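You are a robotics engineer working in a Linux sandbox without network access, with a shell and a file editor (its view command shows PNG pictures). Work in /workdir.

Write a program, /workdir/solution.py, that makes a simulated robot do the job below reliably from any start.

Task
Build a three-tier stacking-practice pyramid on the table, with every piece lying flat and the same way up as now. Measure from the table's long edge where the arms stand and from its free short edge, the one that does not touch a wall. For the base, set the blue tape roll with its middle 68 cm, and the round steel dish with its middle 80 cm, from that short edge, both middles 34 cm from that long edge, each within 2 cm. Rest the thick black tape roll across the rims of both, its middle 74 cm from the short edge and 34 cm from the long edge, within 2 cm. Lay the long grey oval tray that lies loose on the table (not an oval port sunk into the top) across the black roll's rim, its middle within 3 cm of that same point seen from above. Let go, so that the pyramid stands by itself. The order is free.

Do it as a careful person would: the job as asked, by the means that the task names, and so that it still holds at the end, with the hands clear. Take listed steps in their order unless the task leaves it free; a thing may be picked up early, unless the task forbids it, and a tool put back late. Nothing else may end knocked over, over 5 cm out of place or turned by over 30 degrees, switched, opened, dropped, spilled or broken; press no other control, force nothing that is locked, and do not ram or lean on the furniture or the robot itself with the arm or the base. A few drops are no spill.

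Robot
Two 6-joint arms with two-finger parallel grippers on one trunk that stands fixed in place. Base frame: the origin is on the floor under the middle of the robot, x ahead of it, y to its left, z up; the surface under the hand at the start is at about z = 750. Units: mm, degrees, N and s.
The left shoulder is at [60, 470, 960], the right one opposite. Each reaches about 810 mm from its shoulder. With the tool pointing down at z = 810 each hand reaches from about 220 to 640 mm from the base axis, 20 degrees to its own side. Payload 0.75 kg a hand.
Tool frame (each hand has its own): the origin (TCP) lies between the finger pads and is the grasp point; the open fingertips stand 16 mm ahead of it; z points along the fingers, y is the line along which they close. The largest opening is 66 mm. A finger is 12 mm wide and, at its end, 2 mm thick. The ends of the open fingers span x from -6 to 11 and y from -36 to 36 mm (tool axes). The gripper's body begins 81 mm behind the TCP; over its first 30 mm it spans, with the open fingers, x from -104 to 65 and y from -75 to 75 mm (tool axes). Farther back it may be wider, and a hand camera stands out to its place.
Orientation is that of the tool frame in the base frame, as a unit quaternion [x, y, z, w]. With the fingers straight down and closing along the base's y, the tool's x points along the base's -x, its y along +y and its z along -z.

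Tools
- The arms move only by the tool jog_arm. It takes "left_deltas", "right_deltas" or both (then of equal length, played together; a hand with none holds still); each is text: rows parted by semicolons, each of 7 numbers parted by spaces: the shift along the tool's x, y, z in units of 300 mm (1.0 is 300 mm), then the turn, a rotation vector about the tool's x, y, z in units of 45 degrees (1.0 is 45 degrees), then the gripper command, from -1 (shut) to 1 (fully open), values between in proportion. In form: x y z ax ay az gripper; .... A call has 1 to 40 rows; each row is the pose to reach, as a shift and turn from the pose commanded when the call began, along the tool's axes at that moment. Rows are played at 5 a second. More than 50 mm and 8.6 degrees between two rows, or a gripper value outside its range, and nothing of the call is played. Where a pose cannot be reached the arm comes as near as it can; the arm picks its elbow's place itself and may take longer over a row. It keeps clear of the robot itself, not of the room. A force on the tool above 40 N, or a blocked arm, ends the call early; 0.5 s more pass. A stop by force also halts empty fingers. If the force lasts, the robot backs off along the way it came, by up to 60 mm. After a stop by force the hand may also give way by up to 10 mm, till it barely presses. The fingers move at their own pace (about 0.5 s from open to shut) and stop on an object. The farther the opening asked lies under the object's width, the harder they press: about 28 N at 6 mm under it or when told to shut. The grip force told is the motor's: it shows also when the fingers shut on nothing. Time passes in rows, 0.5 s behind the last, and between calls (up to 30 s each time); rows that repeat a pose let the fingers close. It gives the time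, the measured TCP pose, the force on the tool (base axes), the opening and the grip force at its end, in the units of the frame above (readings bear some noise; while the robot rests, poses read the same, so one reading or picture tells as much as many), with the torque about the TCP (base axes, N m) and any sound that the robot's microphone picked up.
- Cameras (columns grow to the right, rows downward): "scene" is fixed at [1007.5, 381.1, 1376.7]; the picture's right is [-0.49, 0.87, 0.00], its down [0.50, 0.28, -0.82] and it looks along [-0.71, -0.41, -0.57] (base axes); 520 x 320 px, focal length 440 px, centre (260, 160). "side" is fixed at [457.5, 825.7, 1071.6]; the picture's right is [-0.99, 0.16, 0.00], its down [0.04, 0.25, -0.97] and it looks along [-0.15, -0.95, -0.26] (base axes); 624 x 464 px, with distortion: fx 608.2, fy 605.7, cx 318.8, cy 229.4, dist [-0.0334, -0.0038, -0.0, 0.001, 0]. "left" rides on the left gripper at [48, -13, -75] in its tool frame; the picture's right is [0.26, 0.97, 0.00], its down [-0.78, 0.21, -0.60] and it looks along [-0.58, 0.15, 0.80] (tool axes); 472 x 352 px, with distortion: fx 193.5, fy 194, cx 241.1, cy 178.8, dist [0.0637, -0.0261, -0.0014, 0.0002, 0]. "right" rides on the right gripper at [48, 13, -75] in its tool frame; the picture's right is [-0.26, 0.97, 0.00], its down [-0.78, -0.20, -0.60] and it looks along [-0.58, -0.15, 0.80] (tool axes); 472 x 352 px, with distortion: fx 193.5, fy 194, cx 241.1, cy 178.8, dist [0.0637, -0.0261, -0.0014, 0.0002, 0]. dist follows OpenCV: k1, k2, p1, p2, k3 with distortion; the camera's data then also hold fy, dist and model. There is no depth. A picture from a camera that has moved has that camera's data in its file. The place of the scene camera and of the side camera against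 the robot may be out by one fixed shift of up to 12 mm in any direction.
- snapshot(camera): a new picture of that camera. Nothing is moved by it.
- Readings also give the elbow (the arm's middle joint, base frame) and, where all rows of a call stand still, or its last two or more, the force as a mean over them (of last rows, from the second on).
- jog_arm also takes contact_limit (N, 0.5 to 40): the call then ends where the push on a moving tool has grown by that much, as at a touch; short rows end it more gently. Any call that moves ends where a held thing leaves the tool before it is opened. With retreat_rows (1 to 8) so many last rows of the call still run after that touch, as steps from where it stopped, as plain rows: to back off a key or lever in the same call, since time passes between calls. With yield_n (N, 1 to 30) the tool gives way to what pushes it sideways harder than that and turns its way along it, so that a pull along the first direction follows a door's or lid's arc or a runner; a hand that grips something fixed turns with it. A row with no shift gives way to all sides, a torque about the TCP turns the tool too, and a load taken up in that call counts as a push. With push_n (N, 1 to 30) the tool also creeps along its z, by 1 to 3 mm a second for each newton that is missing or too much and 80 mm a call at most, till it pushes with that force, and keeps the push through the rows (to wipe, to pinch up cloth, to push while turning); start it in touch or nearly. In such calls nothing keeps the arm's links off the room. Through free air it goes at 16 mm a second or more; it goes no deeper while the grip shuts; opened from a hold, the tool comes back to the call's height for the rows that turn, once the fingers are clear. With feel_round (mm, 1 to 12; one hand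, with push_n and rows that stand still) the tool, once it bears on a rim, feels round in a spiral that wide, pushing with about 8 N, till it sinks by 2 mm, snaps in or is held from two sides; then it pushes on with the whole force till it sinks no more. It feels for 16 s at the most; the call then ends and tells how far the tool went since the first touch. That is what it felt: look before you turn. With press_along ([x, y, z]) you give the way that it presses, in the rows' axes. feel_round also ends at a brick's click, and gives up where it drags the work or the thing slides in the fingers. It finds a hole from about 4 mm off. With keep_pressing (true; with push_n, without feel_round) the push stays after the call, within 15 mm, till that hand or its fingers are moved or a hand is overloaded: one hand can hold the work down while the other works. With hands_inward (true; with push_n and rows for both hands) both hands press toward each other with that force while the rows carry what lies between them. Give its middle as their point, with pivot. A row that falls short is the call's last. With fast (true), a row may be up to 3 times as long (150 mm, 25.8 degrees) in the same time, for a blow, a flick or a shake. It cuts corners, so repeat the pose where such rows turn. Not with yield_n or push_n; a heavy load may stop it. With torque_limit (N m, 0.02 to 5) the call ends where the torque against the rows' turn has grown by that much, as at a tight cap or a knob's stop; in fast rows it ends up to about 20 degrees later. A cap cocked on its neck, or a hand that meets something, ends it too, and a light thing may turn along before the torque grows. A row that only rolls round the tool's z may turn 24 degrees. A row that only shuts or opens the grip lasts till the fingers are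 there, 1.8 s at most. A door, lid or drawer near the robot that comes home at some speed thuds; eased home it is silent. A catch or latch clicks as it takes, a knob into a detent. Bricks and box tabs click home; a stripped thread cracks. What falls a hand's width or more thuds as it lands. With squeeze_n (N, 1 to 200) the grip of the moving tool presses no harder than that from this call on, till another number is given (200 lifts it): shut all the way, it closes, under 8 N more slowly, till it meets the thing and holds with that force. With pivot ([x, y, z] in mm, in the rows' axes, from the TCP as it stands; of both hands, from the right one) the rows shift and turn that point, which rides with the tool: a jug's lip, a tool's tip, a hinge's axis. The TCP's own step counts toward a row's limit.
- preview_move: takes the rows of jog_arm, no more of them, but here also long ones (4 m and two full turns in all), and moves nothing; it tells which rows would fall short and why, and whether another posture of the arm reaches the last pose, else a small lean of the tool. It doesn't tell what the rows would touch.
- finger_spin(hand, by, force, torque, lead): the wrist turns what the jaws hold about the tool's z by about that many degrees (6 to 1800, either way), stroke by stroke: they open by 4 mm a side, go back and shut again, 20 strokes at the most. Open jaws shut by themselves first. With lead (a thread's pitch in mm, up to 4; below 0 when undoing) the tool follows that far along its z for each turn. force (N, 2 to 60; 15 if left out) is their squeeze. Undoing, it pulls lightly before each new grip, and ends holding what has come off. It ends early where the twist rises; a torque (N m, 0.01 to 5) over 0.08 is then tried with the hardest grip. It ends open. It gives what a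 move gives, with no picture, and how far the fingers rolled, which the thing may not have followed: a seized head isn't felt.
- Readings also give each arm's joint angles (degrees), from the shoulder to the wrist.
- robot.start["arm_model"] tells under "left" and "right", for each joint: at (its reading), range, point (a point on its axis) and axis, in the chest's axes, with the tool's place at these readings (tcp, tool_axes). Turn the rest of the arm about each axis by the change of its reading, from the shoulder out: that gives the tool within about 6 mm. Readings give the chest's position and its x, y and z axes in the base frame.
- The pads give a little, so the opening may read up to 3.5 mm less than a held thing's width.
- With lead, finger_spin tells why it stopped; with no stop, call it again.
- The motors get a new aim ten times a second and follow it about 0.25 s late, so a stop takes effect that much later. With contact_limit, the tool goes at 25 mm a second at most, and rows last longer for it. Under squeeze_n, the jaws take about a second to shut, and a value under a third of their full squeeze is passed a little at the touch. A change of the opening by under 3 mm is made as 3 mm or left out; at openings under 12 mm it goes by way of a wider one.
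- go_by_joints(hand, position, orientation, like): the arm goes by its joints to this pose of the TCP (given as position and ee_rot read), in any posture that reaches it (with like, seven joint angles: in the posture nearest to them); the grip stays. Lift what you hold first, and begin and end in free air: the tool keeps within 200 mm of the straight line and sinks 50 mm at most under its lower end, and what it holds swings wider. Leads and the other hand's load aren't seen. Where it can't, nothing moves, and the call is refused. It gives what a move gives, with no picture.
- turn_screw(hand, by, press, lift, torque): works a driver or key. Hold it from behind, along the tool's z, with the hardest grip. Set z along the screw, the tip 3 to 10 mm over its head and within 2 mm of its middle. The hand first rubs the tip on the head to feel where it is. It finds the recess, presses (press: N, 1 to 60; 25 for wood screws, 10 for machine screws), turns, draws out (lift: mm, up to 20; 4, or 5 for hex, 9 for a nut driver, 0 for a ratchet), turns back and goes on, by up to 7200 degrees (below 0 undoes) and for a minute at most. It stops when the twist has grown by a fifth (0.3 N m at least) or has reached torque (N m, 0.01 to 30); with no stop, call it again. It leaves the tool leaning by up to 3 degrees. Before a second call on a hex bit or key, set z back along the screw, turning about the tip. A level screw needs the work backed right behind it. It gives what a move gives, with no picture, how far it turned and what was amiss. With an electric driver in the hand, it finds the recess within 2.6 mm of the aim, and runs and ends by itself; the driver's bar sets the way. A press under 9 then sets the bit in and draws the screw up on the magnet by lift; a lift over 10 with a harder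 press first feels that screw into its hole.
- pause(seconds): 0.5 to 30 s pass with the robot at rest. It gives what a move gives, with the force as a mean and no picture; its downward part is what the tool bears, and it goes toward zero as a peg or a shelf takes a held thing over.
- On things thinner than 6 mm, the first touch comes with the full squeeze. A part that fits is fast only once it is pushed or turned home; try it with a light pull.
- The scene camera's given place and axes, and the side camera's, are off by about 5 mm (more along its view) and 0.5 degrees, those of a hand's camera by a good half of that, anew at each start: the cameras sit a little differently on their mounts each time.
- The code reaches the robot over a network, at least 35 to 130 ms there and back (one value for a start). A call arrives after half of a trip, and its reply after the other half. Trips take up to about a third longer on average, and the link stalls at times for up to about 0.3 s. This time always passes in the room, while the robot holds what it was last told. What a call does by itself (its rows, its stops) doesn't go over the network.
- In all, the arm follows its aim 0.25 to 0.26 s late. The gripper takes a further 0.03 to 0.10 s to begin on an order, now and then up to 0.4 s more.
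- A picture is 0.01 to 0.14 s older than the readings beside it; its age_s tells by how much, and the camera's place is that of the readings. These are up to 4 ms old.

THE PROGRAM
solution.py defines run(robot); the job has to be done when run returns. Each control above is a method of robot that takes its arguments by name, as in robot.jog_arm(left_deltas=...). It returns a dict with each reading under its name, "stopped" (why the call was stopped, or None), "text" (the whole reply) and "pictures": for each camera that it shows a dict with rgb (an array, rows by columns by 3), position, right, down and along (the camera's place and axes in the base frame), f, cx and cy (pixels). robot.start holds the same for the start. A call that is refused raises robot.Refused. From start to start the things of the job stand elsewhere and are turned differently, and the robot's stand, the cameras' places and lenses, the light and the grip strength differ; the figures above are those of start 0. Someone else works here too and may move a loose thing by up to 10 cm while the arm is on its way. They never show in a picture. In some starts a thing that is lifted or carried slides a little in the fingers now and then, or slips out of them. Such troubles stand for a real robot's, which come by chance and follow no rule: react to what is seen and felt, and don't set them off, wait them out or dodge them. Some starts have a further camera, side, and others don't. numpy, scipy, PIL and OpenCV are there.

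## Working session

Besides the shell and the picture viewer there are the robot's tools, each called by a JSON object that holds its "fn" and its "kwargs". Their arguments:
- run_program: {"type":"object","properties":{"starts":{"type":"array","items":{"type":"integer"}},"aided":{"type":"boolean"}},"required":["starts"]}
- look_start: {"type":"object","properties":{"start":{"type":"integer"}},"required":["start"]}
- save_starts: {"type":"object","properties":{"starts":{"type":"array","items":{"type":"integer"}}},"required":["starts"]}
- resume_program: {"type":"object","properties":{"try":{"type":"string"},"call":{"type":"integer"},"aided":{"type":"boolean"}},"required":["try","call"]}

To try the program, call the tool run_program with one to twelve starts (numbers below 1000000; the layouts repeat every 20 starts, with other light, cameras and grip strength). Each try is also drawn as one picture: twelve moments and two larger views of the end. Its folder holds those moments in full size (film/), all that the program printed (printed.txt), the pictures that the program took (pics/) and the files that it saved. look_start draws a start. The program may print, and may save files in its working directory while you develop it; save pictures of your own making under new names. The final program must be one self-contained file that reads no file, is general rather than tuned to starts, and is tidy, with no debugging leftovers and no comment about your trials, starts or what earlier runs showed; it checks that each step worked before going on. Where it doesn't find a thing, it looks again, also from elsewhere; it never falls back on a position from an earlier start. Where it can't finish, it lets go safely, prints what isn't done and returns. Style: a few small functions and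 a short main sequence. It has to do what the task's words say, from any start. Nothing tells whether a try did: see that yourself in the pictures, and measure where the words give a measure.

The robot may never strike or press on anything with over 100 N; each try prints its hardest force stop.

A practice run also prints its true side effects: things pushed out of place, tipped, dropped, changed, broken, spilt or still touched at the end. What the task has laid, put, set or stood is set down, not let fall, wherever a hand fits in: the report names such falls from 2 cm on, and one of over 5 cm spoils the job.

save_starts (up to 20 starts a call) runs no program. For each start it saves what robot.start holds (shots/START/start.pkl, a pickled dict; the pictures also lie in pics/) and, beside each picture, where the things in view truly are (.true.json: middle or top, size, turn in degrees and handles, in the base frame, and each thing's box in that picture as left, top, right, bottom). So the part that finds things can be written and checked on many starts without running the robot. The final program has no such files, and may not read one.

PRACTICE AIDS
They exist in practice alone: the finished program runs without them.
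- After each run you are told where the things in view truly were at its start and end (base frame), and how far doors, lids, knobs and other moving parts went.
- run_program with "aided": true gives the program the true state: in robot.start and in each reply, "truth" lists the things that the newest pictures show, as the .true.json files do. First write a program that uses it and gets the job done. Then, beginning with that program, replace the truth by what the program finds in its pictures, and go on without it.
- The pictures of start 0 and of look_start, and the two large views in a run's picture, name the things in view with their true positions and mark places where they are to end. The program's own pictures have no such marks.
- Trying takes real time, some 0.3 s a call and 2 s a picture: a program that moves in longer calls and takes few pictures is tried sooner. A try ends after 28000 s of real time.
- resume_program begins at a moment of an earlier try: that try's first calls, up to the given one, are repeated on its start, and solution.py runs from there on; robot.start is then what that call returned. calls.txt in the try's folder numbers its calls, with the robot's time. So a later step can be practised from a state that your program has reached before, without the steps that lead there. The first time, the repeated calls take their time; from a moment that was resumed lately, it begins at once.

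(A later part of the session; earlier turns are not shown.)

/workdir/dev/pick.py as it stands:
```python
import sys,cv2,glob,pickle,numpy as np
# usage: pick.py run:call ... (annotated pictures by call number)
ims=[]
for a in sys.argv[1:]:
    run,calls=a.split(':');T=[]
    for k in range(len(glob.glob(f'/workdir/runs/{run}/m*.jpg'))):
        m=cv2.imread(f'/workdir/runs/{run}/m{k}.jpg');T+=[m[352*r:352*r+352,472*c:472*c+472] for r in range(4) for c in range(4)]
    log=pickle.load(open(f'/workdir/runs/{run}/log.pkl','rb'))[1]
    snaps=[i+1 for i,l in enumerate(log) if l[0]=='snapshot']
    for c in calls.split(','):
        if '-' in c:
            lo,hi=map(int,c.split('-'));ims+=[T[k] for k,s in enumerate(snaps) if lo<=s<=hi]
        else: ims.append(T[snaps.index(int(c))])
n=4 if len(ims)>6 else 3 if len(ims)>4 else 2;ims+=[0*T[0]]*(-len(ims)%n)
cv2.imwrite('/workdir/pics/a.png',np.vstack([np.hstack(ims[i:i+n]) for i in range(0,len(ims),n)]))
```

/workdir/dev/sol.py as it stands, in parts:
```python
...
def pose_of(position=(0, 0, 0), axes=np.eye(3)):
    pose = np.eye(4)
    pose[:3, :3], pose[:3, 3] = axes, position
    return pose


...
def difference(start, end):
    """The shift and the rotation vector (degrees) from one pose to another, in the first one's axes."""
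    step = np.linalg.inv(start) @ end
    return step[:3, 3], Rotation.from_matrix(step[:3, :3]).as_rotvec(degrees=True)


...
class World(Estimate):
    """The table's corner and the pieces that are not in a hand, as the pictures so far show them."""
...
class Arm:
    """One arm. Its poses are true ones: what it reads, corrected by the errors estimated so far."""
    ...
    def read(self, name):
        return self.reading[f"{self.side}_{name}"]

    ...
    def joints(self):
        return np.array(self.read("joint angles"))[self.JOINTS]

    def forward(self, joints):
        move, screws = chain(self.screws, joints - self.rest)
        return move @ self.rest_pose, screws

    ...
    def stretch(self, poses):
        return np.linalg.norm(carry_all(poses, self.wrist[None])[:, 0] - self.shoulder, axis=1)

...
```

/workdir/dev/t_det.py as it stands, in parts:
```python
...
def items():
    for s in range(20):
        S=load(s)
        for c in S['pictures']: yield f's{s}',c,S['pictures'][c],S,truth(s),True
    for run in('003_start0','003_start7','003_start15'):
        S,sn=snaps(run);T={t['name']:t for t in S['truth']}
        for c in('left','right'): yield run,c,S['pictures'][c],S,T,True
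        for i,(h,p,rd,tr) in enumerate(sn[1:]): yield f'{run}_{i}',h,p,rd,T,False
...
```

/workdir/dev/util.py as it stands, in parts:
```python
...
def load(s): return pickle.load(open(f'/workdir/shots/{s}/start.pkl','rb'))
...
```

```bash
cd /workdir/runs && for s in 11 12 13; do echo "== $s"; grep -v '  go' 006_start$s/notes.txt | grep -v 'at grasp True\|shut\|carry at' | cut -c1-170 | tail -n +6; done
```

```text
== 11
[28] state oval  [-306 -220  -73] t0 d[-1 -2  0] | black [-183   23  -26] t0 d[-1 -4 -1] | steel [-137 -153    0] t1 d[-2 -3  0] | blue  [-220  161    0] t0 d[-1 -4  1]
[28] plan blue tape roll left cost 43 tilt 30 at [11.5 45.6] turn -0 r [282.5 550.9] to [546.2  22.7 750. ]
[32] new body blue tape roll [352.8 239.3 750.3] tilt 0.4 [   1.  1210.1    9.6]
[36] new body blue tape roll [364.8 262.7 750.1] tilt 0.1 [  4.5 221.7   3.2]
[38] state oval  [-306 -219  -73] t0 d[-1 -1  0] | black [-183   24  -26] t0 d[-1 -3 -1] | steel [-137 -152    0] t1 d[-2 -2  0] | blue  [-181  240    0] t0 d[-1 -4  0]
[38] plan blue tape roll left cost 43 tilt 30 at [-43.9 -16.9] turn -0 r [261.4 551.5] to [546.   21.4 750. ]
[50] load 0.65 42 [ 0.6  2.  -0.5] [ 1.6 -1.   1.7] tilt 2.3 16.8 d[ 1 -4 -1]
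[54] load 0.67 42 [-0.2 -2.4  3. ] [-4.7 -2.9 -1.3] tilt 5.4 16.2 d[-1 -5  1]
[66] state oval  [-305 -219  -73] t0 d[ 0 -1  0] | black [-183   24  -26] t0 d[-1 -3 -1] | steel [-137 -152    0] t1 d[-2 -2 -1] | blue  [-2  4  0] t0 d[-1 -2  1]
[66] plan steel dish right cost 6 tilt 14 at [-29.5 -39.4] turn -0 r [322.7 516.4] to [545.9 -99.7 750. ]
[77] load 1.00 68 [ -3.1  -3.7 -10.1] [-7.4  5.7 -0.5] tilt 9.6 2.2 d[-1 -1 -3]
[81] load 0.94 64 [-1.3 -0.5 -0.6] [0.4 1.8 0.6] tilt 1.5 2.2 d[-2 -1 -1]
[92] state oval  [-306 -218  -73] t0 d[-1  0  0] | black [-184   24  -26] t0 d[-1 -3 -1] | blue  [-3  3  0] t0 d[-2 -3  1] | steel [-7 -5  0] t1 d[-3 -2  0]
[92] plan black tape roll right cost 40 tilt 30 at [-42.   23.5] turn -0 r [448.1 545.6] to [549.4 -37.6 775. ]
[99] at grasp False [-0.1 -1.4  1.7] [-0.4  0.6  0.2]
[103] load 0.89 63 [ 1.8  0.1 -1.9] [ 1.1 -0.1  0.2] tilt 1.1 21.0 d[-2 -3 -1]
[107] load 0.91 59 [0.9 1.4 0.8] [ 0.4 -0.4  1. ] tilt 0.5 21.0 d[-1 -1  0]
[119] state oval  [-306 -220  -73] t0 d[-1 -2  0] | blue  [-3  2  0] t0 d[-2 -4  1] | steel [-7 -7  0] t1 d[-3 -4  0] | black [ -9 -10   0] t0 d[-3 -4  0]
[119] plan black tape roll right cost 47 tilt 30 at [-42.   23.5] turn -0 r [535.5 549.1] to [550.7 -34.  775. ]
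[130] at grasp False [3.8 0.  3.2] [-0.2  0.4 -0.1]
[133] load 0.93 54 [-1.3 -1.4  0.1] [ 1.1 -1.2 -2. ] tilt 1.3 20.2 d[ 0 -2 -1]
[136] load 0.93 55 [-0.6 -0.2  0.4] [-0.2  0.1  0. ] tilt 0.1 20.2 d[ 0 -1  0]
[146] state oval  [-306 -220  -74] t0 d[-1 -2  0] | blue  [-3  2  0] t1 d[-2 -4  1] | steel [-6 -7  1] t1 d[-2 -4  0] | black [-5 -5  0] t0 d[-3 -4  0]
[146] plan oval tray right cost 49 tilt 30 at [ 2.8 26.2] turn -60 r [251.8 553.1] to [551.8 -33.1 823. ]
[159] load 1.00 56 [ 0.3  2.6 -6.3] [ 6.  -2.7  2.5] tilt 6.5 1.5 d[-3 -3 -5]
[164] load 0.96 53 [-2.2  1.2 -3.7] [ 3.8  1.1 -1.4] tilt 3.9 1.5 d[-2 -1 -1]
[181] state blue  [-3  2  0] t0 d[-2 -4  1] | steel [-5 -5  1] t1 d[-2 -2  0] | black [-6 -7 -1] t1 d[-2 -2 -1] | oval  [-2 -5  1] t0 d[-2 -3  1]
== 12
[25] corner guess [150. 752.]
[28] state oval  [-237 -215  -73] t0 d[-1 -2  0] | black [-218  -24  -25] t1 d[-2 -3  0] | steel [-116 -152    0] t0 d[-2 -2  0] | blue  [-150  105    0] t0 d[-1 -4  1]
[28] plan blue tape roll left cost 12 tilt 0 at [-45.4  12.9] turn -15 r [364.9 540.2] to [492.9  74.4 750. ]
[38] STOPPED stopped in row 3 (left hand): the held thing left the tool; the commanded pose is now the measured one [-0.2, 0.4, 0.0]
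[43] new body blue tape roll [334.7 191.2 750.4] tilt 0.2 [10.8  3.   5.6]
[45] state oval  [-237 -215  -73] t0 d[-1 -2  0] | black [-217  -24  -25] t0 d[-1 -3  0] | steel [-116 -152    0] t1 d[-2 -2  0] | blue  [-157  117    0] t0 d[-1 -3  1]
[45] plan blue tape roll left cost 12 tilt 0 at [-46.2  -9.6] turn -30 r [368.4 543.9] to [492.9  74.2 750. ]
[49] new body blue tape roll [389.6 185.9 750. ] tilt 0.1 [   7.9 1731.5    1.9]
[56] state oval  [-237 -215  -73] t0 d[-1 -2  0] | black [-217  -24  -25] t0 d[-1 -3  0] | steel [-116 -152    0] t1 d[-2 -2  0] | blue  [-99 112   0] t0 d[-2 -3  0]
[56] plan blue tape roll left cost 12 tilt 0 at [-7.4 46.6] turn 15 r [402.  543.4] to [492.7  74.4 750. ]
[68] load 0.98 50 [ 0.4 -0.4  0.8] [-1.3 -0.5  0.2] tilt 1.6 17.6 d[-1 -3  0]
[71] load 0.98 49 [ 0.2  0.4 -0.1] [0.4 0.2 0.2] tilt 0.3 17.6 d[-1 -4  0]
[80] state oval  [-237 -215  -73] t0 d[-1 -2  0] | black [-217  -24  -25] t0 d[-1 -3  0] | steel [-116 -152    0] t1 d[-2 -2 -1] | blue  [ 0 -1  0] t0 d[-2 -3  1]
[80] plan steel dish right cost 5 tilt 14 at [-19.3 -45.3] turn 0 r [333.8 516.4] to [493.1 -45.4 750. ]
[90] STOPPED stopped in row 3 (right hand): the held thing left the tool; the commanded pose is now the measured one [-1.6, 0.0, 0.2]
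[94] new body steel dish [ 370.8 -197.7  750.2] tilt 0.1 [4.6 3.5 4.7]
[96] state oval  [-237 -215  -73] t0 d[-1 -2  0] | black [-217  -24  -25] t0 d[-1 -3  0] | blue  [ 0 -1  0] t0 d[-2 -3  1] | steel [-121 -150    0] t0 d[-3 -2 -1]
[96] plan steel dish right cost 6 tilt 14 at [-38.1  31.2] turn 60 r [406.1 517. ] to [492.8 -45.2 750. ]
[107] load 1.01 68 [ -3.7   3.2 -11.3] [4.9 8.7 1.3] tilt 9.7 3.2 d[-2  0 -1]
[111] load 1.00 66 [-0.7  0.  -0.1] [-0.8  2.   0.2] tilt 1.3 3.2 d[-3 -2 -1]
[120] state oval  [-237 -214  -73] t1 d[-1 -1  0] | black [-218  -24  -25] t0 d[-1 -3  0] | blue  [ 0 -1  0] t0 d[-2 -3  0] | steel [1 0 0] t1 d[-2 -3 -1]
[120] plan black tape roll left cost 32 tilt 20 at [14. 46.] turn 0 r [449.1 548.4] to [492.4  15.  775. ]
[133] load 0.89 34 [ 8.7 -0.7 -0.4] [-0.5 -7.6  3.6] tilt 7.3 19.2 d[ 3 -4  0]
[135] STOPPED stopped in row 8 (left hand): the held thing left the tool; the commanded pose is now the measured one [-2.4, 3.1, -1.3]
[140] new body steel dish [525.5 -51.8 750.3] tilt 0.3 [  8.2 285.6   3.9]
[144] new body black tape roll [408.8  16.7 758.4] tilt 13.9 [  3.6 124.3   9.9]
[147] state oval  [-237 -214  -73] t0 d[-1 -1  1] | blue  [ 0 -1  0] t0 d[-3 -4  0] | steel [34 -8  0] t1 d[-3 -3 -1] | black [-84   3 -14] t14 d[-1 -4 -3]
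[147] plan black tape roll right cost 3 tilt 0 at [ 14.6 -45.9] turn 0 r [515.3 475.5] to [260.   0. 750.]
[158] load 1.02 42 [ 0.8  1.4 -2.8] [ 1.5  1.2 -1.3] tilt 14.1 17.2 d[-1  0 -3]
[160] load 0.97 39 [-0.6 -0.1  0.1] [-0.6  0.9 -0. ] tilt 0.4 17.2 d[-2 -2 -2]
[171] state oval  [-237 -215  -72] t0 d[-1 -2  1] | blue  [ 0 -1  0] t0 d[-2 -4  0] | steel [34 -8 -1] t1 d[-3 -3 -1] | black [-231  -16  -25] t0 d[-1 -2  0]
[171] plan steel dish right cost 24 tilt 14 at [-44.5  21.1] turn 0 r [526.8 509.9] to [492.1 -44.1 750. ]
[182] load 1.00 67 [-2.3  0.8 -5.4] [2.4 7.8 0. ] tilt 8.3 2.0 d[ 0 -2 -1]
[185] load 1.00 66 [-0.7  1.6 -0.4] [2.  1.1 1.1] tilt 1.8 2.0 d[-2 -3 -2]
[195] state oval  [-237 -215  -72] t0 d[-1 -2  1] | blue  [1 0 0] t0 d[-2 -3  0] | black [-231  -16  -25] t1 d[-2 -2  0] | steel [-1 -1  0] t0 d[-2 -3  0]
[195] plan black tape roll left cost 32 tilt 20 at [32.6 35.4] turn 30 r [431.9 546.3] to [491.9  17.3 775. ]
[206] load 0.94 34 [ 4.1 -3.1 -1.5] [-1.8 -2.3  2.4] tilt 2.6 19.0 d[ 1 -6 -2]
[210] load 0.64 21 [-2.4  0.2  8.1] [-3.2  1.6 -1.4] tilt 3.6 19.0 d[-1 -6  5]
[223] state oval  [-237 -215  -72] t1 d[-1 -2  1] | blue  [ 1 -1  0] t0 d[-2 -4  1] | steel [ 0 -2  0] t0 d[-1 -3 -1] | black [-2  2  0] t1 d[-2 -4  0]
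[223] plan oval tray right cost 45 tilt 30 at [ 2.8 26.2] turn -60 r [288.7 545.4] to [492.5  16.9 823. ]
[235] load 0.98 46 [-0.1  0.1 -3.7] [ 2.8 -1.3  1.5] tilt 3.5 1.6 d[-5 -3  5]
[239] load 0.83 44 [-0.7  3.8 -7.3] [ 8.7 -1.3 -0.5] tilt 9.1 1.4 d[-1 -1 -1]
[254] state blue  [0 0 0] t1 d[-3 -3  1] | steel [ 0 -1  0] t0 d[-1 -2 -1] | black [-4  2  0] t0 d[-3 -4  0] | oval  [-1 -2  0] t1 d[-3 -4  0]
== 13
[28] state oval  [-200 -181  -73] t0 d[-2  1  0] | black [-216    8  -25] t1 d[-2 -1  0] | steel [   7 -149    0] t1 d[-4  1 -1] | blue  [-154  241    0] t0 d[-2 -2  1]
[28] plan blue tape roll left cost 14 tilt 0 at [-28.2  37.8] turn -0 r [281.7 545.6] to [495.6  69.3 750. ]
[39] load 0.95 42 [0.3 1.2 0.5] [-0.9 -0.3  0.8] tilt 1.2 15.5 d[-2 -2  0]
[42] load 0.96 43 [0.  0.7 0. ] [ 1.8 -0.8 -0. ] tilt 1.8 15.5 d[-1 -1  0]
[55] state oval  [-200 -182  -73] t0 d[-2  0  0] | black [-216    7  -25] t0 d[-3 -1  0] | steel [   7 -150    0] t0 d[-4  0  0] | blue  [-2 -1  0] t0 d[-3 -2  1]
[55] plan steel dish right cost 4 tilt 14 at [-19.3 -45.3] turn -0 r [441.3 516.2] to [496.6 -49.4 750. ]
[68] load 1.00 45 [ 0.6 -3.3 -8. ] [-7.8  3.7 -1. ] tilt 8.9 2.2 d[-3  1 -2]
[72] load 0.93 43 [ 0.5  0.2 -0.5] [-0.2 -0.5 -0.5] tilt 1.1 2.2 d[-1  1 -3]
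[81] state oval  [-200 -182  -73] t0 d[-2  0  0] | black [-216    8  -25] t0 d[-2 -1  0] | blue  [-2 -1  0] t0 d[-3 -2  0] | steel [-4 -1  1] t0 d[-3 -1  0]
[81] plan black tape roll left cost 35 tilt 30 at [23.5 42. ] turn -0 r [397.9 527.4] to [497.2  10.3 775. ]
[88] at grasp False [ 0.3  1.1 -0.2] [ 0.   0.3 -0.2]
[92] load 0.96 22 [ 1.  -1.8  3.8] [-4.1 -2.3 -0.5] tilt 4.6 18.9 d[-3 -5  2]
[96] load 0.75 21 [ 5. -1. -2.] [-1.8 -7.8  0.7] tilt 8.3 17.8 d[-4 -5  1]
[109] state oval  [-200 -183  -73] t0 d[-2 -1  0] | blue  [-1 -2  0] t0 d[-3 -2  1] | steel [-5 -2  0] t1 d[-4 -2  0] | black [-1  5  0] t0 d[-2 -2  0]
[109] plan oval tray right cost 44 tilt 30 at [ -0.2 -26.2] turn -15 r [280.5 547.3] to [496.9  11.1 823. ]
[120] load 0.90 37 [-1.3 -2.2 -5. ] [-5.9  0.4  1. ] tilt 6.3 1.5 d[-1 -1 -4]
[124] load 0.93 40 [ 0.7 -0.9 -2.4] [-3.1 -1.5 -1.7] tilt 2.9 1.5 d[ 0 -3 -3]
[124] new body black tape roll [479.9   2.2 785.7] tilt 14.2 [67.7 57.8  3.1]
[125] new body black tape roll [494.9  15.  775.1] tilt 0.1 [ 3.1 34.3  5.4]
[126] load 0.74 29 [ 1.6 -2.2 -5.7] [-4.6 -5.7 -1.1] tilt 5.7 1.5 d[-1 -5 -1]
[126] new body black tape roll [479.    2.2 785.5] tilt 14.8 [65.6 60.8  3.6]
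[129] load 0.55 26 [ 1.6 -1.5 -4.1] [-4.3 -4.4 -1.9] tilt 5.8 1.5 d[-4 -5  2]
[130] new body black tape roll [496.3  16.1 775. ] tilt 0.4 [ 3.6 76.1  9.7]
[134] new body oval tray [ 299.2 -172.1  750. ] tilt 0.0 [3.4 1.2 0.9]
[136] state blue  [-1 -3  0] t0 d[-3 -3  1] | steel [-4 -4  1] t1 d[-3 -4  0] | black [-2  4 -1] t0 d[-3 -3 -1] | oval  [-198 -183  -73] t0 d[-3 -2  0]
[136] plan oval tray right cost 44 tilt 30 at [ 0.2 26.2] turn -15 r [280.7 547.4] to [496.6  12.4 823. ]
[147] load 0.97 38 [ 2.1  2.2 -4.5] [ 4.9 -1.3  2.4] tilt 5.1 1.5 d[-2 -1 -4]
[151] load 0.90 38 [ 0.8  1.3 -3.7] [ 3.3 -0.5  0. ] tilt 3.4 1.5 d[-2 -2 -1]
[161] state blue  [-1 -4  0] t0 d[-2 -4  1] | steel [-4 -3  1] t1 d[-3 -3  0] | black [-3  3 -1] t0 d[-3 -3 -1] | oval  [ 2 -7  0] t1 d[-3 -4  0]
```

```bash
cd /workdir/runs && grep -E '^\[(7[6-9]|8[0-9])\]' 006_start8/notes.txt | cut -c1-150; echo; grep -E '^\[(6[4-9]|7[0-9])\]' 006_start9/notes.txt | cut -c1-150; echo; grep -E '^\[(7[0-9]|80)\]' 006_start10/notes.txt | cut -c1-150; cd ../dev; python pick.py 006_start8:73-90 006_start9:61-80 006_start10:63-81
```

```text
[76] load 1.00 46 [-5.  -2.3 -6.5] [-7.1  6.4  1.9] tilt 9.7 2.1 d[ 2  0 -2]
[76] carry at 51
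[77]   go right [ 501.6 -292.1  832.8] err [0.7 1.1 0.7] 0.5 F [4.8, 0.7, -8.9] r439
[78]   go right [456.7 -84.9 825. ] err [ 5.3 -1.7 18.9] 1.7 F [-12.2, -13.9, 2.2] r475
[79]   go right [456.7 -84.9 825. ] err [2.  2.3 2.5] 0.7 F [-6.5, -6.8, 4.6] r475
[80] load 1.00 46 [-0.  -0.4 -6.4] [-2.5  3.3 -0.9] tilt 3.4 2.1 d[-1 -4  4]
[82]   go right [455.6 -86.2 775.8] err [4.8 4.4 7.4] 1.1 F [2.9, 3.3, 10.2] r458
[83]   go right [455.6 -86.2 775.8] err [3.1 3.5 5. ] 1.2 F [2.1, 2.7, 9.3] r458
[84]   go right [455.6 -86.2 775.8] err [1.6 2.  3.6] 0.7 F [4.5, 4.1, 10.3] r458
[85]   go right [455.6 -86.2 775.8] err [-0.9 -0.5  1.2] 0.3 F [1.4, 3.2, 10.9] r458
[87]   go right [ 438.8 -103.3  811.6] err [ -8.3  -7.2 -28.7] 3.6 F [12.6, 12.0, -9.4] r438
[88]   go right [ 438.8 -103.3  811.6] err [-1.7 -1.6 -1. ] 0.3 F [8.9, 9.0, -7.6] r438
[89]   go right [ 395.  -147.3  930. ] err [1.3 0.6 3. ] 0.7 F [12.4, 10.7, -1.8] r404

[64] load 1.00 45 [-0.1 -4.7 -7.3] [-10.8   1.2  -0.3] tilt 11.0 2.0 d[-4 -5 -1]
[64] carry at 51
[65]   go right [ 377.6 -197.4  832.3] err [-0.   0.3 -1.3] 0.1 F [-0.5, -0.5, -11.4] r386
[66]   go right [514.6 -32.1 823.3] err [ 5.7  0.6 21.2] 1.5 F [-15.6, -14.9, 0.1] r551
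[67]   go right [514.6 -32.1 823.3] err [0.8 1.9 3.4] 0.5 F [-1.5, -1.4, 3.9] r551
[68] load 0.98 44 [-2.  -0.6 -3.1] [-2.   3.4  0.8] tilt 3.5 2.0 d[-4 -7  2]
[70]   go right [514.5 -32.2 772. ] err [2.2 2.5 4.9] 0.5 F [2.3, 1.6, 7.5] r540
[71]   go right [514.5 -32.2 772. ] err [2.6 2.2 4.5] 1.0 F [9.9, 8.6, 10.3] r540
[72]   go right [514.5 -32.2 772. ] err [2.1 1.8 3.9] 1.0 F [12.1, 11.1, 9.5] r540
[73]   go right [514.5 -32.2 772. ] err [1.7 1.4 4.5] 0.8 F [4.2, 2.0, 10.1] r540
[74]   go right [514.5 -32.2 772. ] err [0.7 0.6 3.9] 0.5 F [-0.3, -0.9, 12.3] r540
[76]   go right [500.1 -44.9 817.4] err [-16.2 -14.4 -47.2] 1.4 F [13.7, 13.0, -8.7] r520
[77]   go right [500.1 -44.9 817.4] err [-3.2 -0.6 -6.3] 0.7 F [0.2, 1.0, -9.0] r520
[78]   go right [452.2 -87.7 930. ] err [3.1 2.  7.5] 1.3 F [12.5, 12.6, -3.0] r479

[70] load 0.80 44 [ -0.4  -5.  -12.5] [-12.7  -2.4   0.5] tilt 12.3 2.2 d[-5 -1  5]
[71] new body oval tray [379.  -63.7 837.2] tilt 6.3 [1510.3  609.1    4. ]
[72]   go right [505.9 -30.  775.1] err [3.3 2.4 4.7] 0.6 F [12.6, 11.5, 7.5] r535
[73]   go right [505.9 -30.  775.1] err [3.1 1.8 4.8] 1.5 F [14.2, 13.6, 8.8] r535
[74]   go right [505.9 -30.  775.1] err [ 0.5 -0.2  4.1] 0.4 F [-2.4, -3.5, 10.4] r535
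[75]   go right [505.9 -30.  775.1] err [ 0.4 -0.1  4. ] 0.3 F [-0.4, -0.6, 14.8] r535
[76]   go right [505.9 -30.  775.1] err [1.  0.3 3.9] 0.2 F [-12.1, -13.8, 16.1] r535
[78]   go right [491.7 -43.4 819.3] err [-12.4  -9.8 -46. ] 1.2 F [14.9, 14.7, -8.5] r516
[79]   go right [491.7 -43.4 819.3] err [-5.1 -1.2 -5.9] 1.0 F [-1.7, -1.2, -9.6] r516
[80]   go right [443.6 -83.8 930. ] err [3.4 0.7 6.8] 1.5 F [14.0, 14.0, -2.8] r479
```

View /workdir/pics/a.png

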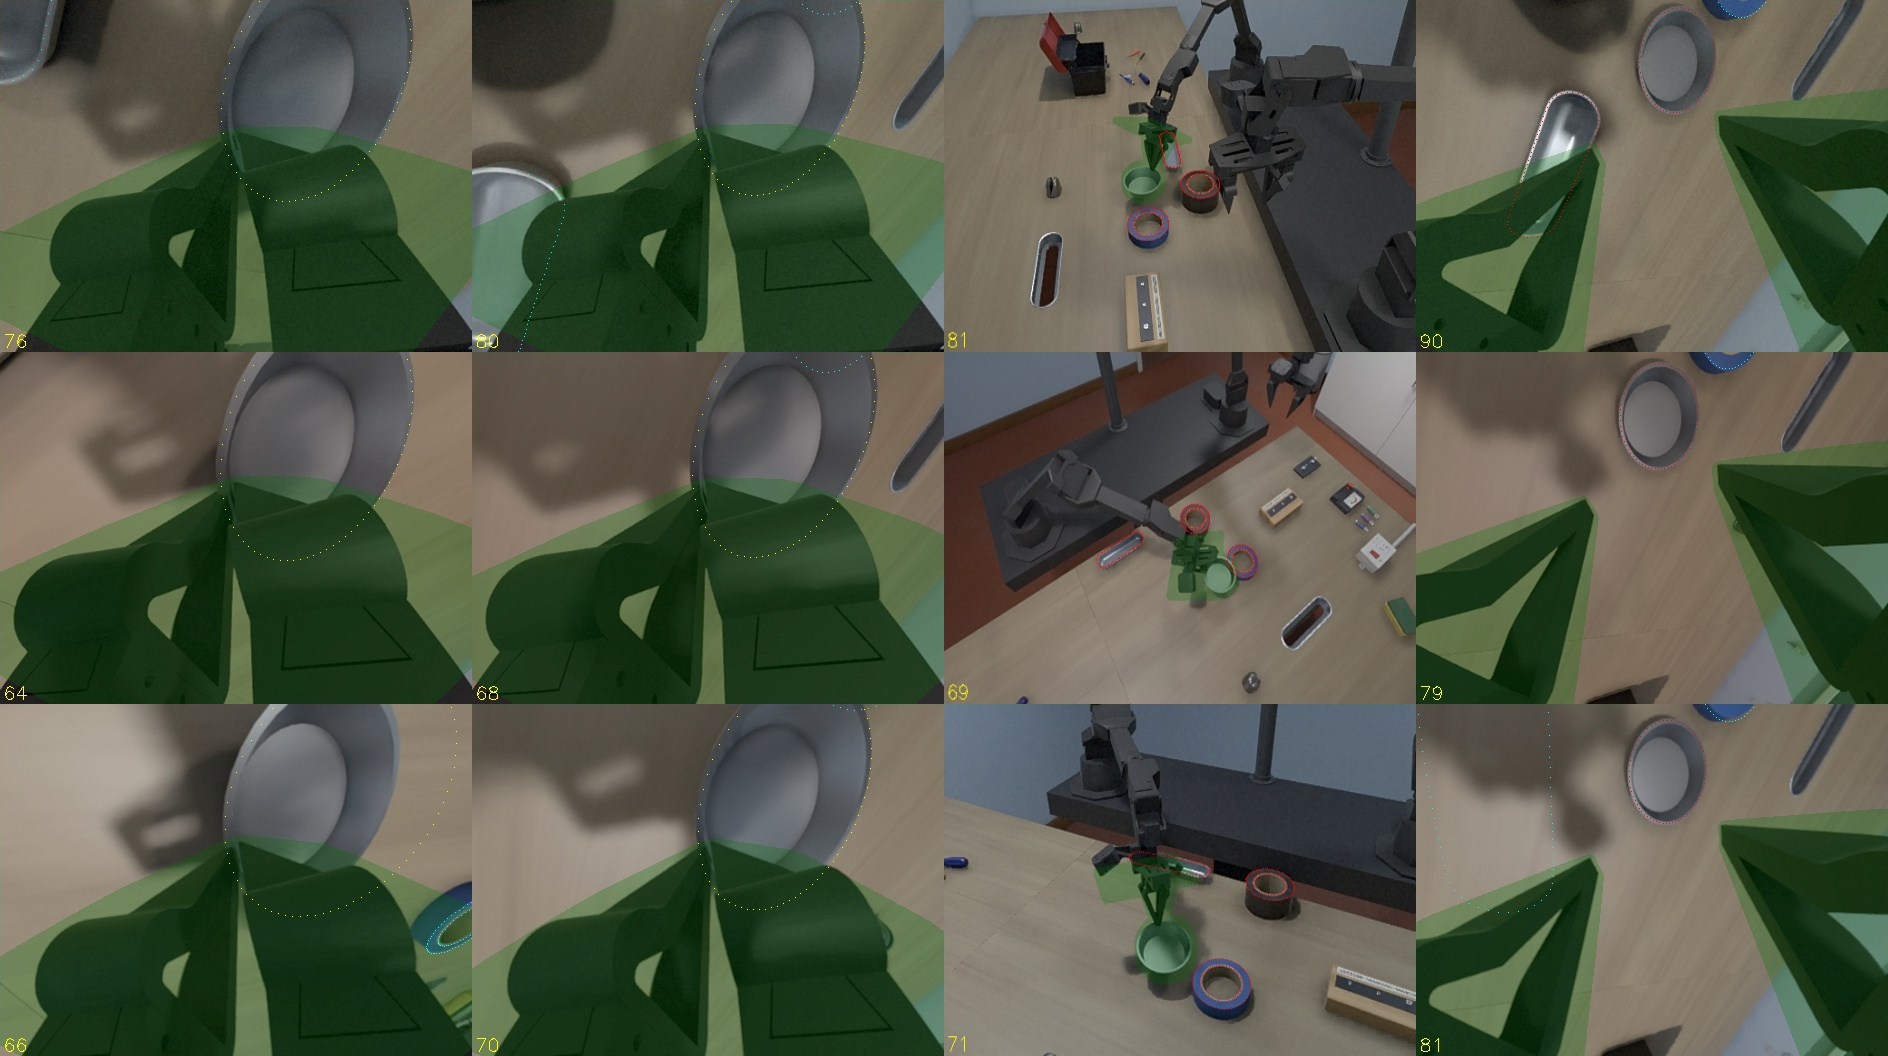

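```bash
cd /workdir/dev && cat > lag.py <<'E'
import sys,pickle,numpy as np,glob
from sol import *
np.set_printoptions(precision=2,suppress=True,linewidth=200)
class R: pass
def ik(arm,goal,q):
    for _ in range(20):
        pose,screws=arm.forward(q)
        shift,spin=(pose[:3,:3]@p for p in difference(pose,goal))
        slope=np.hstack([screws[:,:3],screws[:,3:]+np.cross(screws[:,:3],pose[:3,3])])
        st=np.linalg.lstsq(slope.T,np.r_[np.radians(spin),shift],rcond=None)[0];q=q+st
        if abs(st).max()<1e-3:break
    return q
def series(run):
    start,log=pickle.load(open(run+'/log.pkl','rb'))
    r=R();r.start=start;w=World(r);out={}
    for side in ('left','right'):
        a=Arm(w,side);q=a.joints();C=a.forward(q)[0];qc=q.copy();rows=[]
        for i,(n,kw,rep) in enumerate(log):
            if n!='jog_arm' or side+'_deltas' not in kw: continue
            last=np.array(kw[side+'_deltas'].split(';')[-1].split(),float)
            a.reading=rep;q2=a.joints()
            if rep['stopped']: C=a.forward(q2)[0]
            else: C=C@pose_of(last[:3]*300,Rotation.from_rotvec(last[3:6]*45,degrees=True).as_matrix())
            qc2=ik(a,C,q2)
            rows.append((i+1,q2,q2-q,qc2-q2,qc2-qc,a.stretch(a.forward(q2)[0][None])[0],a.read('opening'),bool(rep['stopped'])));q,qc=q2,qc2
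        out[side]=rows
    return out
if __name__=='__main__':
    for c,q,dq,e,dc,r,o,st in series(sys.argv[1])[sys.argv[2]]:
        print('%3d'%c,' '.join('%6.1f'%v for v in dq),'| e',' '.join('%5.1f'%v for v in e),'r%.0f o%.0f'%(r,o),'STOP'*st)
E
python lag.py /workdir/runs/006_start9 right | head -70
```

```text
  2    0.0    0.0    0.0    0.1    0.0    0.0 | e  -0.0  -0.0   0.0  -0.1  -0.0  -0.0 r504 o66 
  4   -2.7    7.4  -11.6    1.0    1.8  -92.8 | e  -0.1   0.9  -0.8  -0.0   0.4  -0.6 r535 o66 
  6   -3.5   -6.3   12.9   -5.7  -12.4   76.7 | e  -0.1  -1.4   0.2  -0.3  -0.3   0.3 r500 o66 
  8  -37.6  -32.7   26.6   16.4    8.4 -107.6 | e   0.6  -0.7  -0.2  -0.7   0.2   0.6 r407 o66 
 53   24.9   19.0    5.7    0.0  -31.5  112.8 | e   0.4   0.8   0.2  -0.4  -0.4   0.5 r385 o66 
 55    2.7   17.1    3.7    5.2  -19.8   -3.8 | e   0.4   0.9   0.4  -0.9  -0.4   0.8 r369 o66 
 57    0.1    0.2    0.0   -0.1    0.1    0.2 | e   0.3   0.7   0.4  -0.8  -0.5   0.6 r369 o32 
 58    1.0    6.7    0.0    2.5   -6.6   -2.2 | e   0.2   1.0  -0.4  -1.0  -0.2   0.6 r369 o32 
 59    0.1    0.6   -0.8   -0.6    0.2    0.2 | e   0.0   0.8  -0.3  -0.5  -0.1   0.4 r373 o32 
 61    0.0    0.0   -0.2    0.0    0.2   -0.1 | e   0.0   0.8  -0.1  -0.5  -0.3   0.5 r373 o4 
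 62    0.0   -3.7   -0.7   -3.2    6.3    3.8 | e   0.0  -1.5  -0.3  -0.2   0.0   0.1 r376 o2 
 63    0.2   -2.6    0.0    0.2    0.2    0.1 | e  -0.2  -1.2  -0.5  -0.1   0.1  -0.3 r376 o2 
 65    0.0   -1.9   -0.6   -0.7    2.4    0.9 | e  -0.2  -1.3  -0.5  -0.3   0.3  -0.1 r379 o2 
 66    6.2   28.2  -50.5   -9.6    6.4   43.5 | e   0.3   0.4   0.0  -0.5  -0.4   0.2 r544 o2 
 67    0.5    1.5    0.4   -0.4   -0.8    0.5 | e   0.1   0.5   0.3  -0.2  -0.4   0.1 r543 o2 
 70    1.0    3.6    4.3   -4.7  -10.9    4.3 | e   0.1   0.7   0.9  -0.0  -0.8  -0.3 r533 o2 
 71   -0.1   -0.2    0.7    0.3   -1.1   -0.5 | e   0.1   1.0   1.0  -0.0  -0.1  -0.3 r531 o2 
 72   -0.1    0.0    0.1    0.6    0.0   -0.6 | e   0.2   1.3   1.0  -0.7   0.6   0.4 r531 o2 
 73    0.2   -0.1    0.0   -1.2    0.3    1.3 | e   0.1   1.6   0.9  -0.1   1.0  -0.4 r531 o2 
 74    0.0    0.0    0.0    0.1    0.4    0.0 | e   0.0   2.0   0.9   0.3   1.0  -1.0 r531 o2 
 75    0.1   -0.1   -0.1   -0.4    0.0    0.5 | e  -0.1   2.1   1.0   0.7   1.0  -1.5 r531 o32 
 76    0.2   -6.1   13.6   -0.5   -6.1    0.7 | e  -0.2   0.3  -5.8   1.2   8.2  -2.2 r493 o32 
 77   -0.1   -1.6   -5.8    1.2    6.5   -1.1 | e  -0.2   1.4  -8.4   0.2   9.2  -1.3 r510 o32 
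 78    0.2  -21.4   11.6   -0.6    8.6    0.6 | e  -0.3   3.4 -10.2   0.8  10.2  -1.9 r475 o66 
 80  -38.5  -39.1   17.3   12.1   47.0 -162.7 | e   5.0   7.3 -13.4  -3.4   8.7   5.1 r413 o66 
130   37.0   19.6    5.7   -6.5  -18.2   25.0 | e  -0.4   5.2  -9.6  -0.7   9.8  -0.3 r390 o66 
132    0.7   13.1    9.8    1.6  -22.3   -1.3 | e  -0.5   1.2  -5.5  -1.3   9.9   0.5 r349 o66 
134    0.1    0.2    0.1    0.0    0.0    0.1 | e  -0.6   1.0  -5.6  -1.3   9.9   0.4 r349 o28 
135    0.7    6.0    1.8    0.5   -8.0   -0.1 | e  -0.7  -0.2  -4.2  -1.5   9.9   0.4 r341 o28 
137   -0.1    0.0    0.3    0.4   -0.2   -0.3 | e  -0.6  -0.2  -4.5  -1.9  10.1   0.7 r339 o2 
138    0.0   -4.7   -0.3   -0.9    6.8    1.2 | e  -0.6  -0.9  -6.5  -1.4  10.9   0.3 r341 o1 
139    0.1   -1.7   -0.9    0.1    0.8    0.1 | e  -0.7  -0.6  -6.6  -1.4  10.8   0.2 r345 o2 
141    8.8   22.7  -42.3    6.3    8.5   80.8 | e  -0.4   3.5  -7.7  -0.0   8.9   0.6 r501 o1 
142    0.0    1.5    0.0    1.1   -0.3   -0.5 | e  -0.3   3.1  -7.0  -0.4   8.5   0.9 r501 o1 
145   -0.7    3.9    0.0    3.5   -3.7   -4.8 | e  -0.6   2.4  -4.9  -0.5   7.9   1.0 r501 o1 
146   -0.3    0.0    0.5    1.0   -0.4   -1.2 | e  -0.7   2.4  -4.3  -1.1   8.1   1.7 r500 o1 
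147   -0.1   -0.1    0.3   -0.1    0.1    0.7 | e  -0.7   2.5  -4.2  -1.5   8.3   1.6 r499 o2 
148    0.0   -0.1    0.1    0.0   -0.1    0.0 | e  -0.7   2.7  -4.1  -1.8   8.5   1.4 r498 o1 
149   -0.1    0.0    0.0   -0.1    0.4   -0.1 | e  -0.7   3.0  -4.1  -2.1   8.4   1.4 r498 o2 
150    0.0    0.0    0.0    0.1    0.0    0.0 | e  -0.7   3.0  -4.1  -2.2   8.4   1.4 r498 o28 
151   -1.7   -3.7    5.2    0.5    0.0   -2.0 | e  -0.1   2.7 -10.6  -3.5  13.8   3.9 r482 o28 
152    0.1   -1.6   -3.8   -1.4    4.7    2.1 | e   0.4   4.7 -14.1  -2.8  14.6   3.9 r494 o28 
153   -3.1   -9.9   -5.5   -1.6   15.8    1.2 | e   0.5  10.0 -22.2  -1.9  17.1   4.3 r510 o66 
155  -40.6  -45.8   29.9   -3.7   15.0 -100.1 | e   9.4  11.7 -21.2  -6.3  13.2   9.4 r409 o66 
189   41.5   38.0  -36.8  -12.2    2.5   30.9 | e   0.8  18.0 -31.5  -1.1  21.5  -0.7 r529 o66 
191   -2.9   -6.1   12.5   -5.5  -12.2   78.7 | e   0.8  12.3 -23.8  -1.1  17.5  -2.2 r494 o66 
193  -38.7  -31.4   24.7   17.1    9.4 -109.7 | e   9.3  11.4 -21.4  -6.2  13.6   9.4 r407 o66 
```

```bash
cd /workdir/dev && python - <<'E'
import pickle
s,log=pickle.load(open('/workdir/runs/006_start9/log.pkl','rb'))
for c in (74,75,76,77):
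    n,kw,r=log[c-1]
    print(c,kw); print('\n'.join(l for l in r['text'].split('\n') if not l.startswith('left') and not l.startswith('chest'))); print()
E
for s in 7 8 10 11 12 13 14; do for side in left right; do echo $s $side $(python lag.py /workdir/runs/006_start$s $side | awk '{m=0; for(i=10;i<=15;i++){v=$i<0?-$i:$i; if(v>m)m=v}; if(m>2.6 && !d){print $0; d=1}}'); done; done
```

```text
74 {'right_deltas': '0.00116 -0.01380 0.00967 0.01610 0.00626 -0.00320 -1.00000;0.00116 -0.01380 0.00967 0.01610 0.00626 -0.00320 -1.00000'}
time: 102.4
right_position: [508.9, -30.7, 780.8]
right_ee_rot: [0.361, 0.898, 0.229, 0.101]
right_wrist_force: [-0.3, -0.9, 12.3]
right_wrist_torque: [0.53, -0.56, -0.03]
right_opening: 2.0
right_gripper_force: 33.0
right_joint angles: [44.3, 50.8, 0.0, 68.8, 0.2, 31.4, 87.9]
right_elbow: [253.0, -281.2, 1104.0]
right joints allow a turn about the tool's z of: [90.0, -260.0]

75 {'right_deltas': '0.00000 0.00000 0.00000 0.00000 0.00000 0.00000 -0.03030;0.00000 0.00000 0.00000 0.00000 0.00000 0.00000 -0.03030;0.00000 0.00000 0.00000 0.00000 0.00000 0.00000 -0.03030'}
time: 104.2
right_position: [509.1, -31.0, 781.7]
right_ee_rot: [0.361, 0.898, 0.23, 0.102]
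right_wrist_force: [-2.0, -2.9, -1.3]
right_mean force: [-2.48, -3.1, -0.73]
right_wrist_torque: [0.33, -0.2, -0.02]
right_opening: 32.0
right_gripper_force: 0.0
right_joint angles: [44.4, 50.7, 0.0, 68.7, -0.2, 31.4, 88.4]
right_elbow: [253.0, -281.2, 1104.0]
right hand out of reach, approached as far as the arm can: row 1 (row 1: the arm can't take that pose from this posture; short by 0.0 mm and 5.0 degrees)
right joints allow a turn about the tool's z of: [80.0, -260.0]

76 {'right_deltas': '0.00080 0.00473 -0.07508 0.00001 0.00017 -0.00010 -0.03030;0.00171 0.00443 -0.14994 0.00001 0.00033 -0.00019 -0.03030;0.00171 0.00443 -0.14994 0.00001 0.00033 -0.00019 -0.03030'}
time: 105.4
right_position: [478.0, -59.1, 775.2]
right_ee_rot: [0.363, 0.9, 0.219, 0.098]
right_wrist_force: [13.7, 13.0, -8.7]
right_wrist_torque: [-0.06, 0.14, -0.03]
right_opening: 32.0
right_gripper_force: 0.6
right_joint angles: [44.6, 44.6, 0.0, 82.3, -0.7, 25.3, 89.1]
right_elbow: [240.1, -292.0, 1131.9]
right joints allow a turn about the tool's z of: [80.0, -260.0]

77 {'right_deltas': '-0.00238 0.04707 -0.03305 -0.01036 0.00032 -0.00035 -0.03030;-0.00465 0.09293 -0.06817 -0.02072 0.00087 -0.00082 -0.03030;-0.00680 0.13748 -0.10532 -0.03110 0.00166 -0.00144 -0.03030;-0.00680 0.13748 -0.10532 -0.03110 0.00166 -0.00144 -0.03030'}
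time: 106.7
right_position: [491.0, -45.3, 816.2]
right_ee_rot: [0.362, 0.899, 0.228, 0.098]
right_wrist_force: [0.2, 1.0, -9.0]
right_wrist_torque: [0.21, -0.32, 0.01]
right_opening: 32.0
right_gripper_force: 0.0
right_joint angles: [44.5, 43.0, 0.0, 76.5, 0.5, 31.8, 88.0]
right_elbow: [237.1, -296.0, 1139.1]
right joints allow a turn about the tool's z of: [80.0, -260.0]

7 left 59 0.0 -3.0 -0.1 -0.6 0.7 0.7 | e 0.1 -2.7 0.6 0.2 -0.9 -0.6 r530 o16
7 right
8 left
8 right
10 left 93 0.0 -1.8 -1.0 0.2 1.6 -0.3 | e 0.0 -2.9 0.9 0.0 -0.7 -0.2 r572 o3
10 right 78 0.4 -5.3 11.7 -1.2 -5.2 1.7 | e 0.2 -0.3 -4.0 0.6 6.2 -1.2 r497 o32
11 left
11 right 104 0.0 -1.9 -0.3 -0.7 2.1 0.5 | e 0.0 -2.7 -0.1 0.8 -0.3 -0.7 r453 o21
12 left 131 0.0 -2.2 -0.4 2.4 4.8 -3.2 | e 0.1 -2.7 -0.5 -0.8 0.2 0.4 r450 o19
12 right 156 -0.1 -1.3 -0.9 0.0 5.0 0.0 | e 0.3 -3.4 -0.3 0.3 0.0 -0.1 r520 o17
13 left
13 right
14 left
14 right
```

```bash
cd /workdir/dev && cat > lag2.py <<'E'
from lag import *
D={}
for run in sorted(glob.glob('/workdir/runs/00[56]_start*')):
    out=[]
    for side,rows in series(run).items():
        E=[]
        for c,q,dq,e,dc,r,o,st in rows:
            if abs(e).max()>3.6 or st: break
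            E.append((dq,e,r,o))
        line=[]
        for j in range(6):
            up=[e[j] for dq,e,r,o in E if dq[j]>1.5];dn=[e[j] for dq,e,r,o in E if dq[j]<-1.5]
            line.append('%5.2f/%5.2f'%(np.median(up),np.median(dn)))
            for dq,e,r,o in E:
                if abs(dq[j])>1.5: D.setdefault((j,dq[j]>0),[]).append((e[j],r,o))
        print(run[-8:],side[0],' '.join(line))
for k in sorted(D): print(k,np.percentile([v[0] for v in D[k]],[5,25,50,75,95]))
for up in (True,False):
    a=np.array(D[(1,up)])
    for lo,hi in ((0,400),(400,500),(500,600)):
        for held in (0,1):
            m=(a[:,1]>lo)&(a[:,1]<=hi)&((a[:,2]<23)==held)
            print(up,lo,held,m.sum(),np.percentile(a[m,0],[10,50,90]) if m.any() else '')
E
python lag2.py
```

```text
5_start1 l  0.18/ 0.42  0.52/-1.60  0.24/-0.55 -0.73/-0.13  0.23/-0.07  0.38/ 0.49
5_start1 r  0.24/-0.02  0.69/-1.13  0.36/-0.60 -0.48/-0.47  0.18/-0.13  0.31/ 0.20
5_start2 l  0.33/ 0.09  0.35/-1.99  0.52/-0.41  0.08/-0.17  0.15/-0.52  0.26/-0.06
5_start2 r  0.36/ 0.20  0.58/-1.71  0.16/-0.79 -0.84/-0.70  0.03/-0.28  0.64/ 0.28
5_start3 l  0.28/ 0.20  0.53/-1.40  0.08/-0.66  0.02/ 0.04  0.29/-0.03  0.22/ 0.01
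5_start3 r  0.17/ 0.07  0.90/-1.59  0.11/-0.44 -0.51/-0.62  0.28/-0.26  0.08/ 0.33
5_start4 l  0.41/ 0.00  0.54/-1.71  0.36/-0.60 -0.46/-0.14  0.22/-0.23  0.23/ 0.23
5_start4 r  0.13/ 0.15  0.64/-1.38  0.34/-0.64 -0.19/-0.34  0.13/-0.34  0.29/ 0.27
5_start5 l  0.63/ 0.37  0.68/-1.42  0.28/-0.71 -0.70/-0.52  0.52/-0.18  0.70/ 0.47
5_start5 r  0.26/ 0.45  0.60/-1.28  0.17/-0.48 -0.55/-0.53  0.17/-0.32  0.47/ 0.39
5_start6 l  0.02/ 0.01  0.55/-1.45  0.25/-0.65 -0.15/-0.12  0.26/-0.23  0.18/-0.08
5_start6 r  0.14/ 0.14  0.63/-1.65  0.42/-0.39 -0.24/-0.36  0.29/-0.37  0.56/ 0.10
_start10 l  0.15/ 0.03  0.55/-1.92  0.32/-0.52 -0.09/-0.21  0.12/-0.35  0.26/ 0.39
_start10 r  0.16/-0.05  0.68/-1.43  0.57/-0.24 -0.42/-0.18  0.21/-0.39  0.25/ 0.14
_start11 l  0.37/ 0.63  0.45/-1.03  0.10/-0.78 -0.68/-0.78  0.19/-0.32  0.55/ 0.44
_start11 r  0.17/ 0.12  0.48/-1.74  0.51/-0.48  0.21/-0.38 -0.04/-0.58  0.35/ 0.12
_start12 l  0.77/ 0.32  0.89/-0.97  0.05/-1.07 -0.95/-1.12  0.47/-0.06  0.83/ 0.48
_start12 r  0.34/-0.11  0.63/-1.00  0.23/-0.26 -0.98/-0.27  0.21/-0.26  0.67/ 0.27
_start13 l  0.67/ 0.27  0.64/-1.57  0.32/-0.40 -0.35/-0.64  0.08/-0.18  0.52/ 0.19
_start13 r  0.06/ 0.13  0.69/-1.10  0.27/-0.32 -0.13/-0.06  0.21/-0.56  0.12/ 0.01
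_start14 l  0.07/-0.13  0.51/-1.54  0.25/-0.51  0.22/-0.08  0.28/-0.27  0.16/-0.39
_start14 r  0.20/ 0.58  0.67/-1.12 -0.08/-0.24 -0.99/-0.40 -0.04/-0.11  0.48/ 0.86
6_start7 l  0.20/ 0.01  0.66/-1.74  0.16/-0.40 -0.38/-0.23  0.13/-0.24  0.12/ 0.16
6_start7 r  0.11/ 0.24  0.60/-1.66  0.47/-0.34 -0.22/-0.23  0.04/-0.44  0.25/ 0.30
6_start8 l  0.22/ 0.39  0.70/-1.37  0.19/-0.57 -0.56/-0.44  0.22/-0.17  0.35/ 0.43
6_start8 r  0.18/ 0.54  0.69/-1.65  0.30/-0.61 -0.57/-0.23  0.15/-0.31  0.27/ 0.50
6_start9 l  0.26/ 0.43  0.41/-1.89  0.44/-0.30 -0.37/-0.19  0.16/-0.30  0.26/ 0.22
6_start9 r  0.36/-0.09  0.82/-1.34  0.21/-0.42 -0.87/-0.24  0.21/-0.36  0.25/ 0.58
(0, np.False_) [-0.27 -0.11  0.14  0.56  0.8 ]
(0, np.True_) [-0.07  0.06  0.2   0.37  0.82]
(1, np.False_) [-2.48 -1.97 -1.53 -0.88 -0.56]
(1, np.True_) [0.05 0.38 0.58 0.77 1.  ]
(2, np.False_) [-1.05 -0.76 -0.52 -0.27  0.3 ]
(2, np.True_) [-0.19  0.09  0.29  0.49  0.94]
(3, np.False_) [-1.44 -0.73 -0.3  -0.02  0.59]
(3, np.True_) [-0.92 -0.64 -0.38  0.12  0.87]
(4, np.False_) [-0.81 -0.51 -0.26 -0.07  0.18]
(4, np.True_) [-0.39 -0.03  0.19  0.36  0.59]
(5, np.False_) [-0.68 -0.14  0.2   0.52  0.82]
(5, np.True_) [-0.45  0.07  0.29  0.68  1.11]
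True 0 0 96 [0.34 0.75 1.03]
True 0 1 1 [0.79 0.79 0.79]
True 400 0 102 [0.36 0.67 0.93]
True 400 1 28 [0.4  0.54 0.71]
True 500 0 97 [0.26 0.61 0.89]
True 500 1 103 [0.02 0.32 0.67]
False 0 0 54 [-1.11 -0.9  -0.47]
False 0 1 66 [-1.75 -1.15 -0.66]
False 400 0 197 [-1.84 -0.86 -0.56]
False 400 1 60 [-2.24 -1.83 -1.4 ]
False 500 0 154 [-2.36 -1.93 -1.37]
False 500 1 54 [-2.86 -2.16 -1.93]
```

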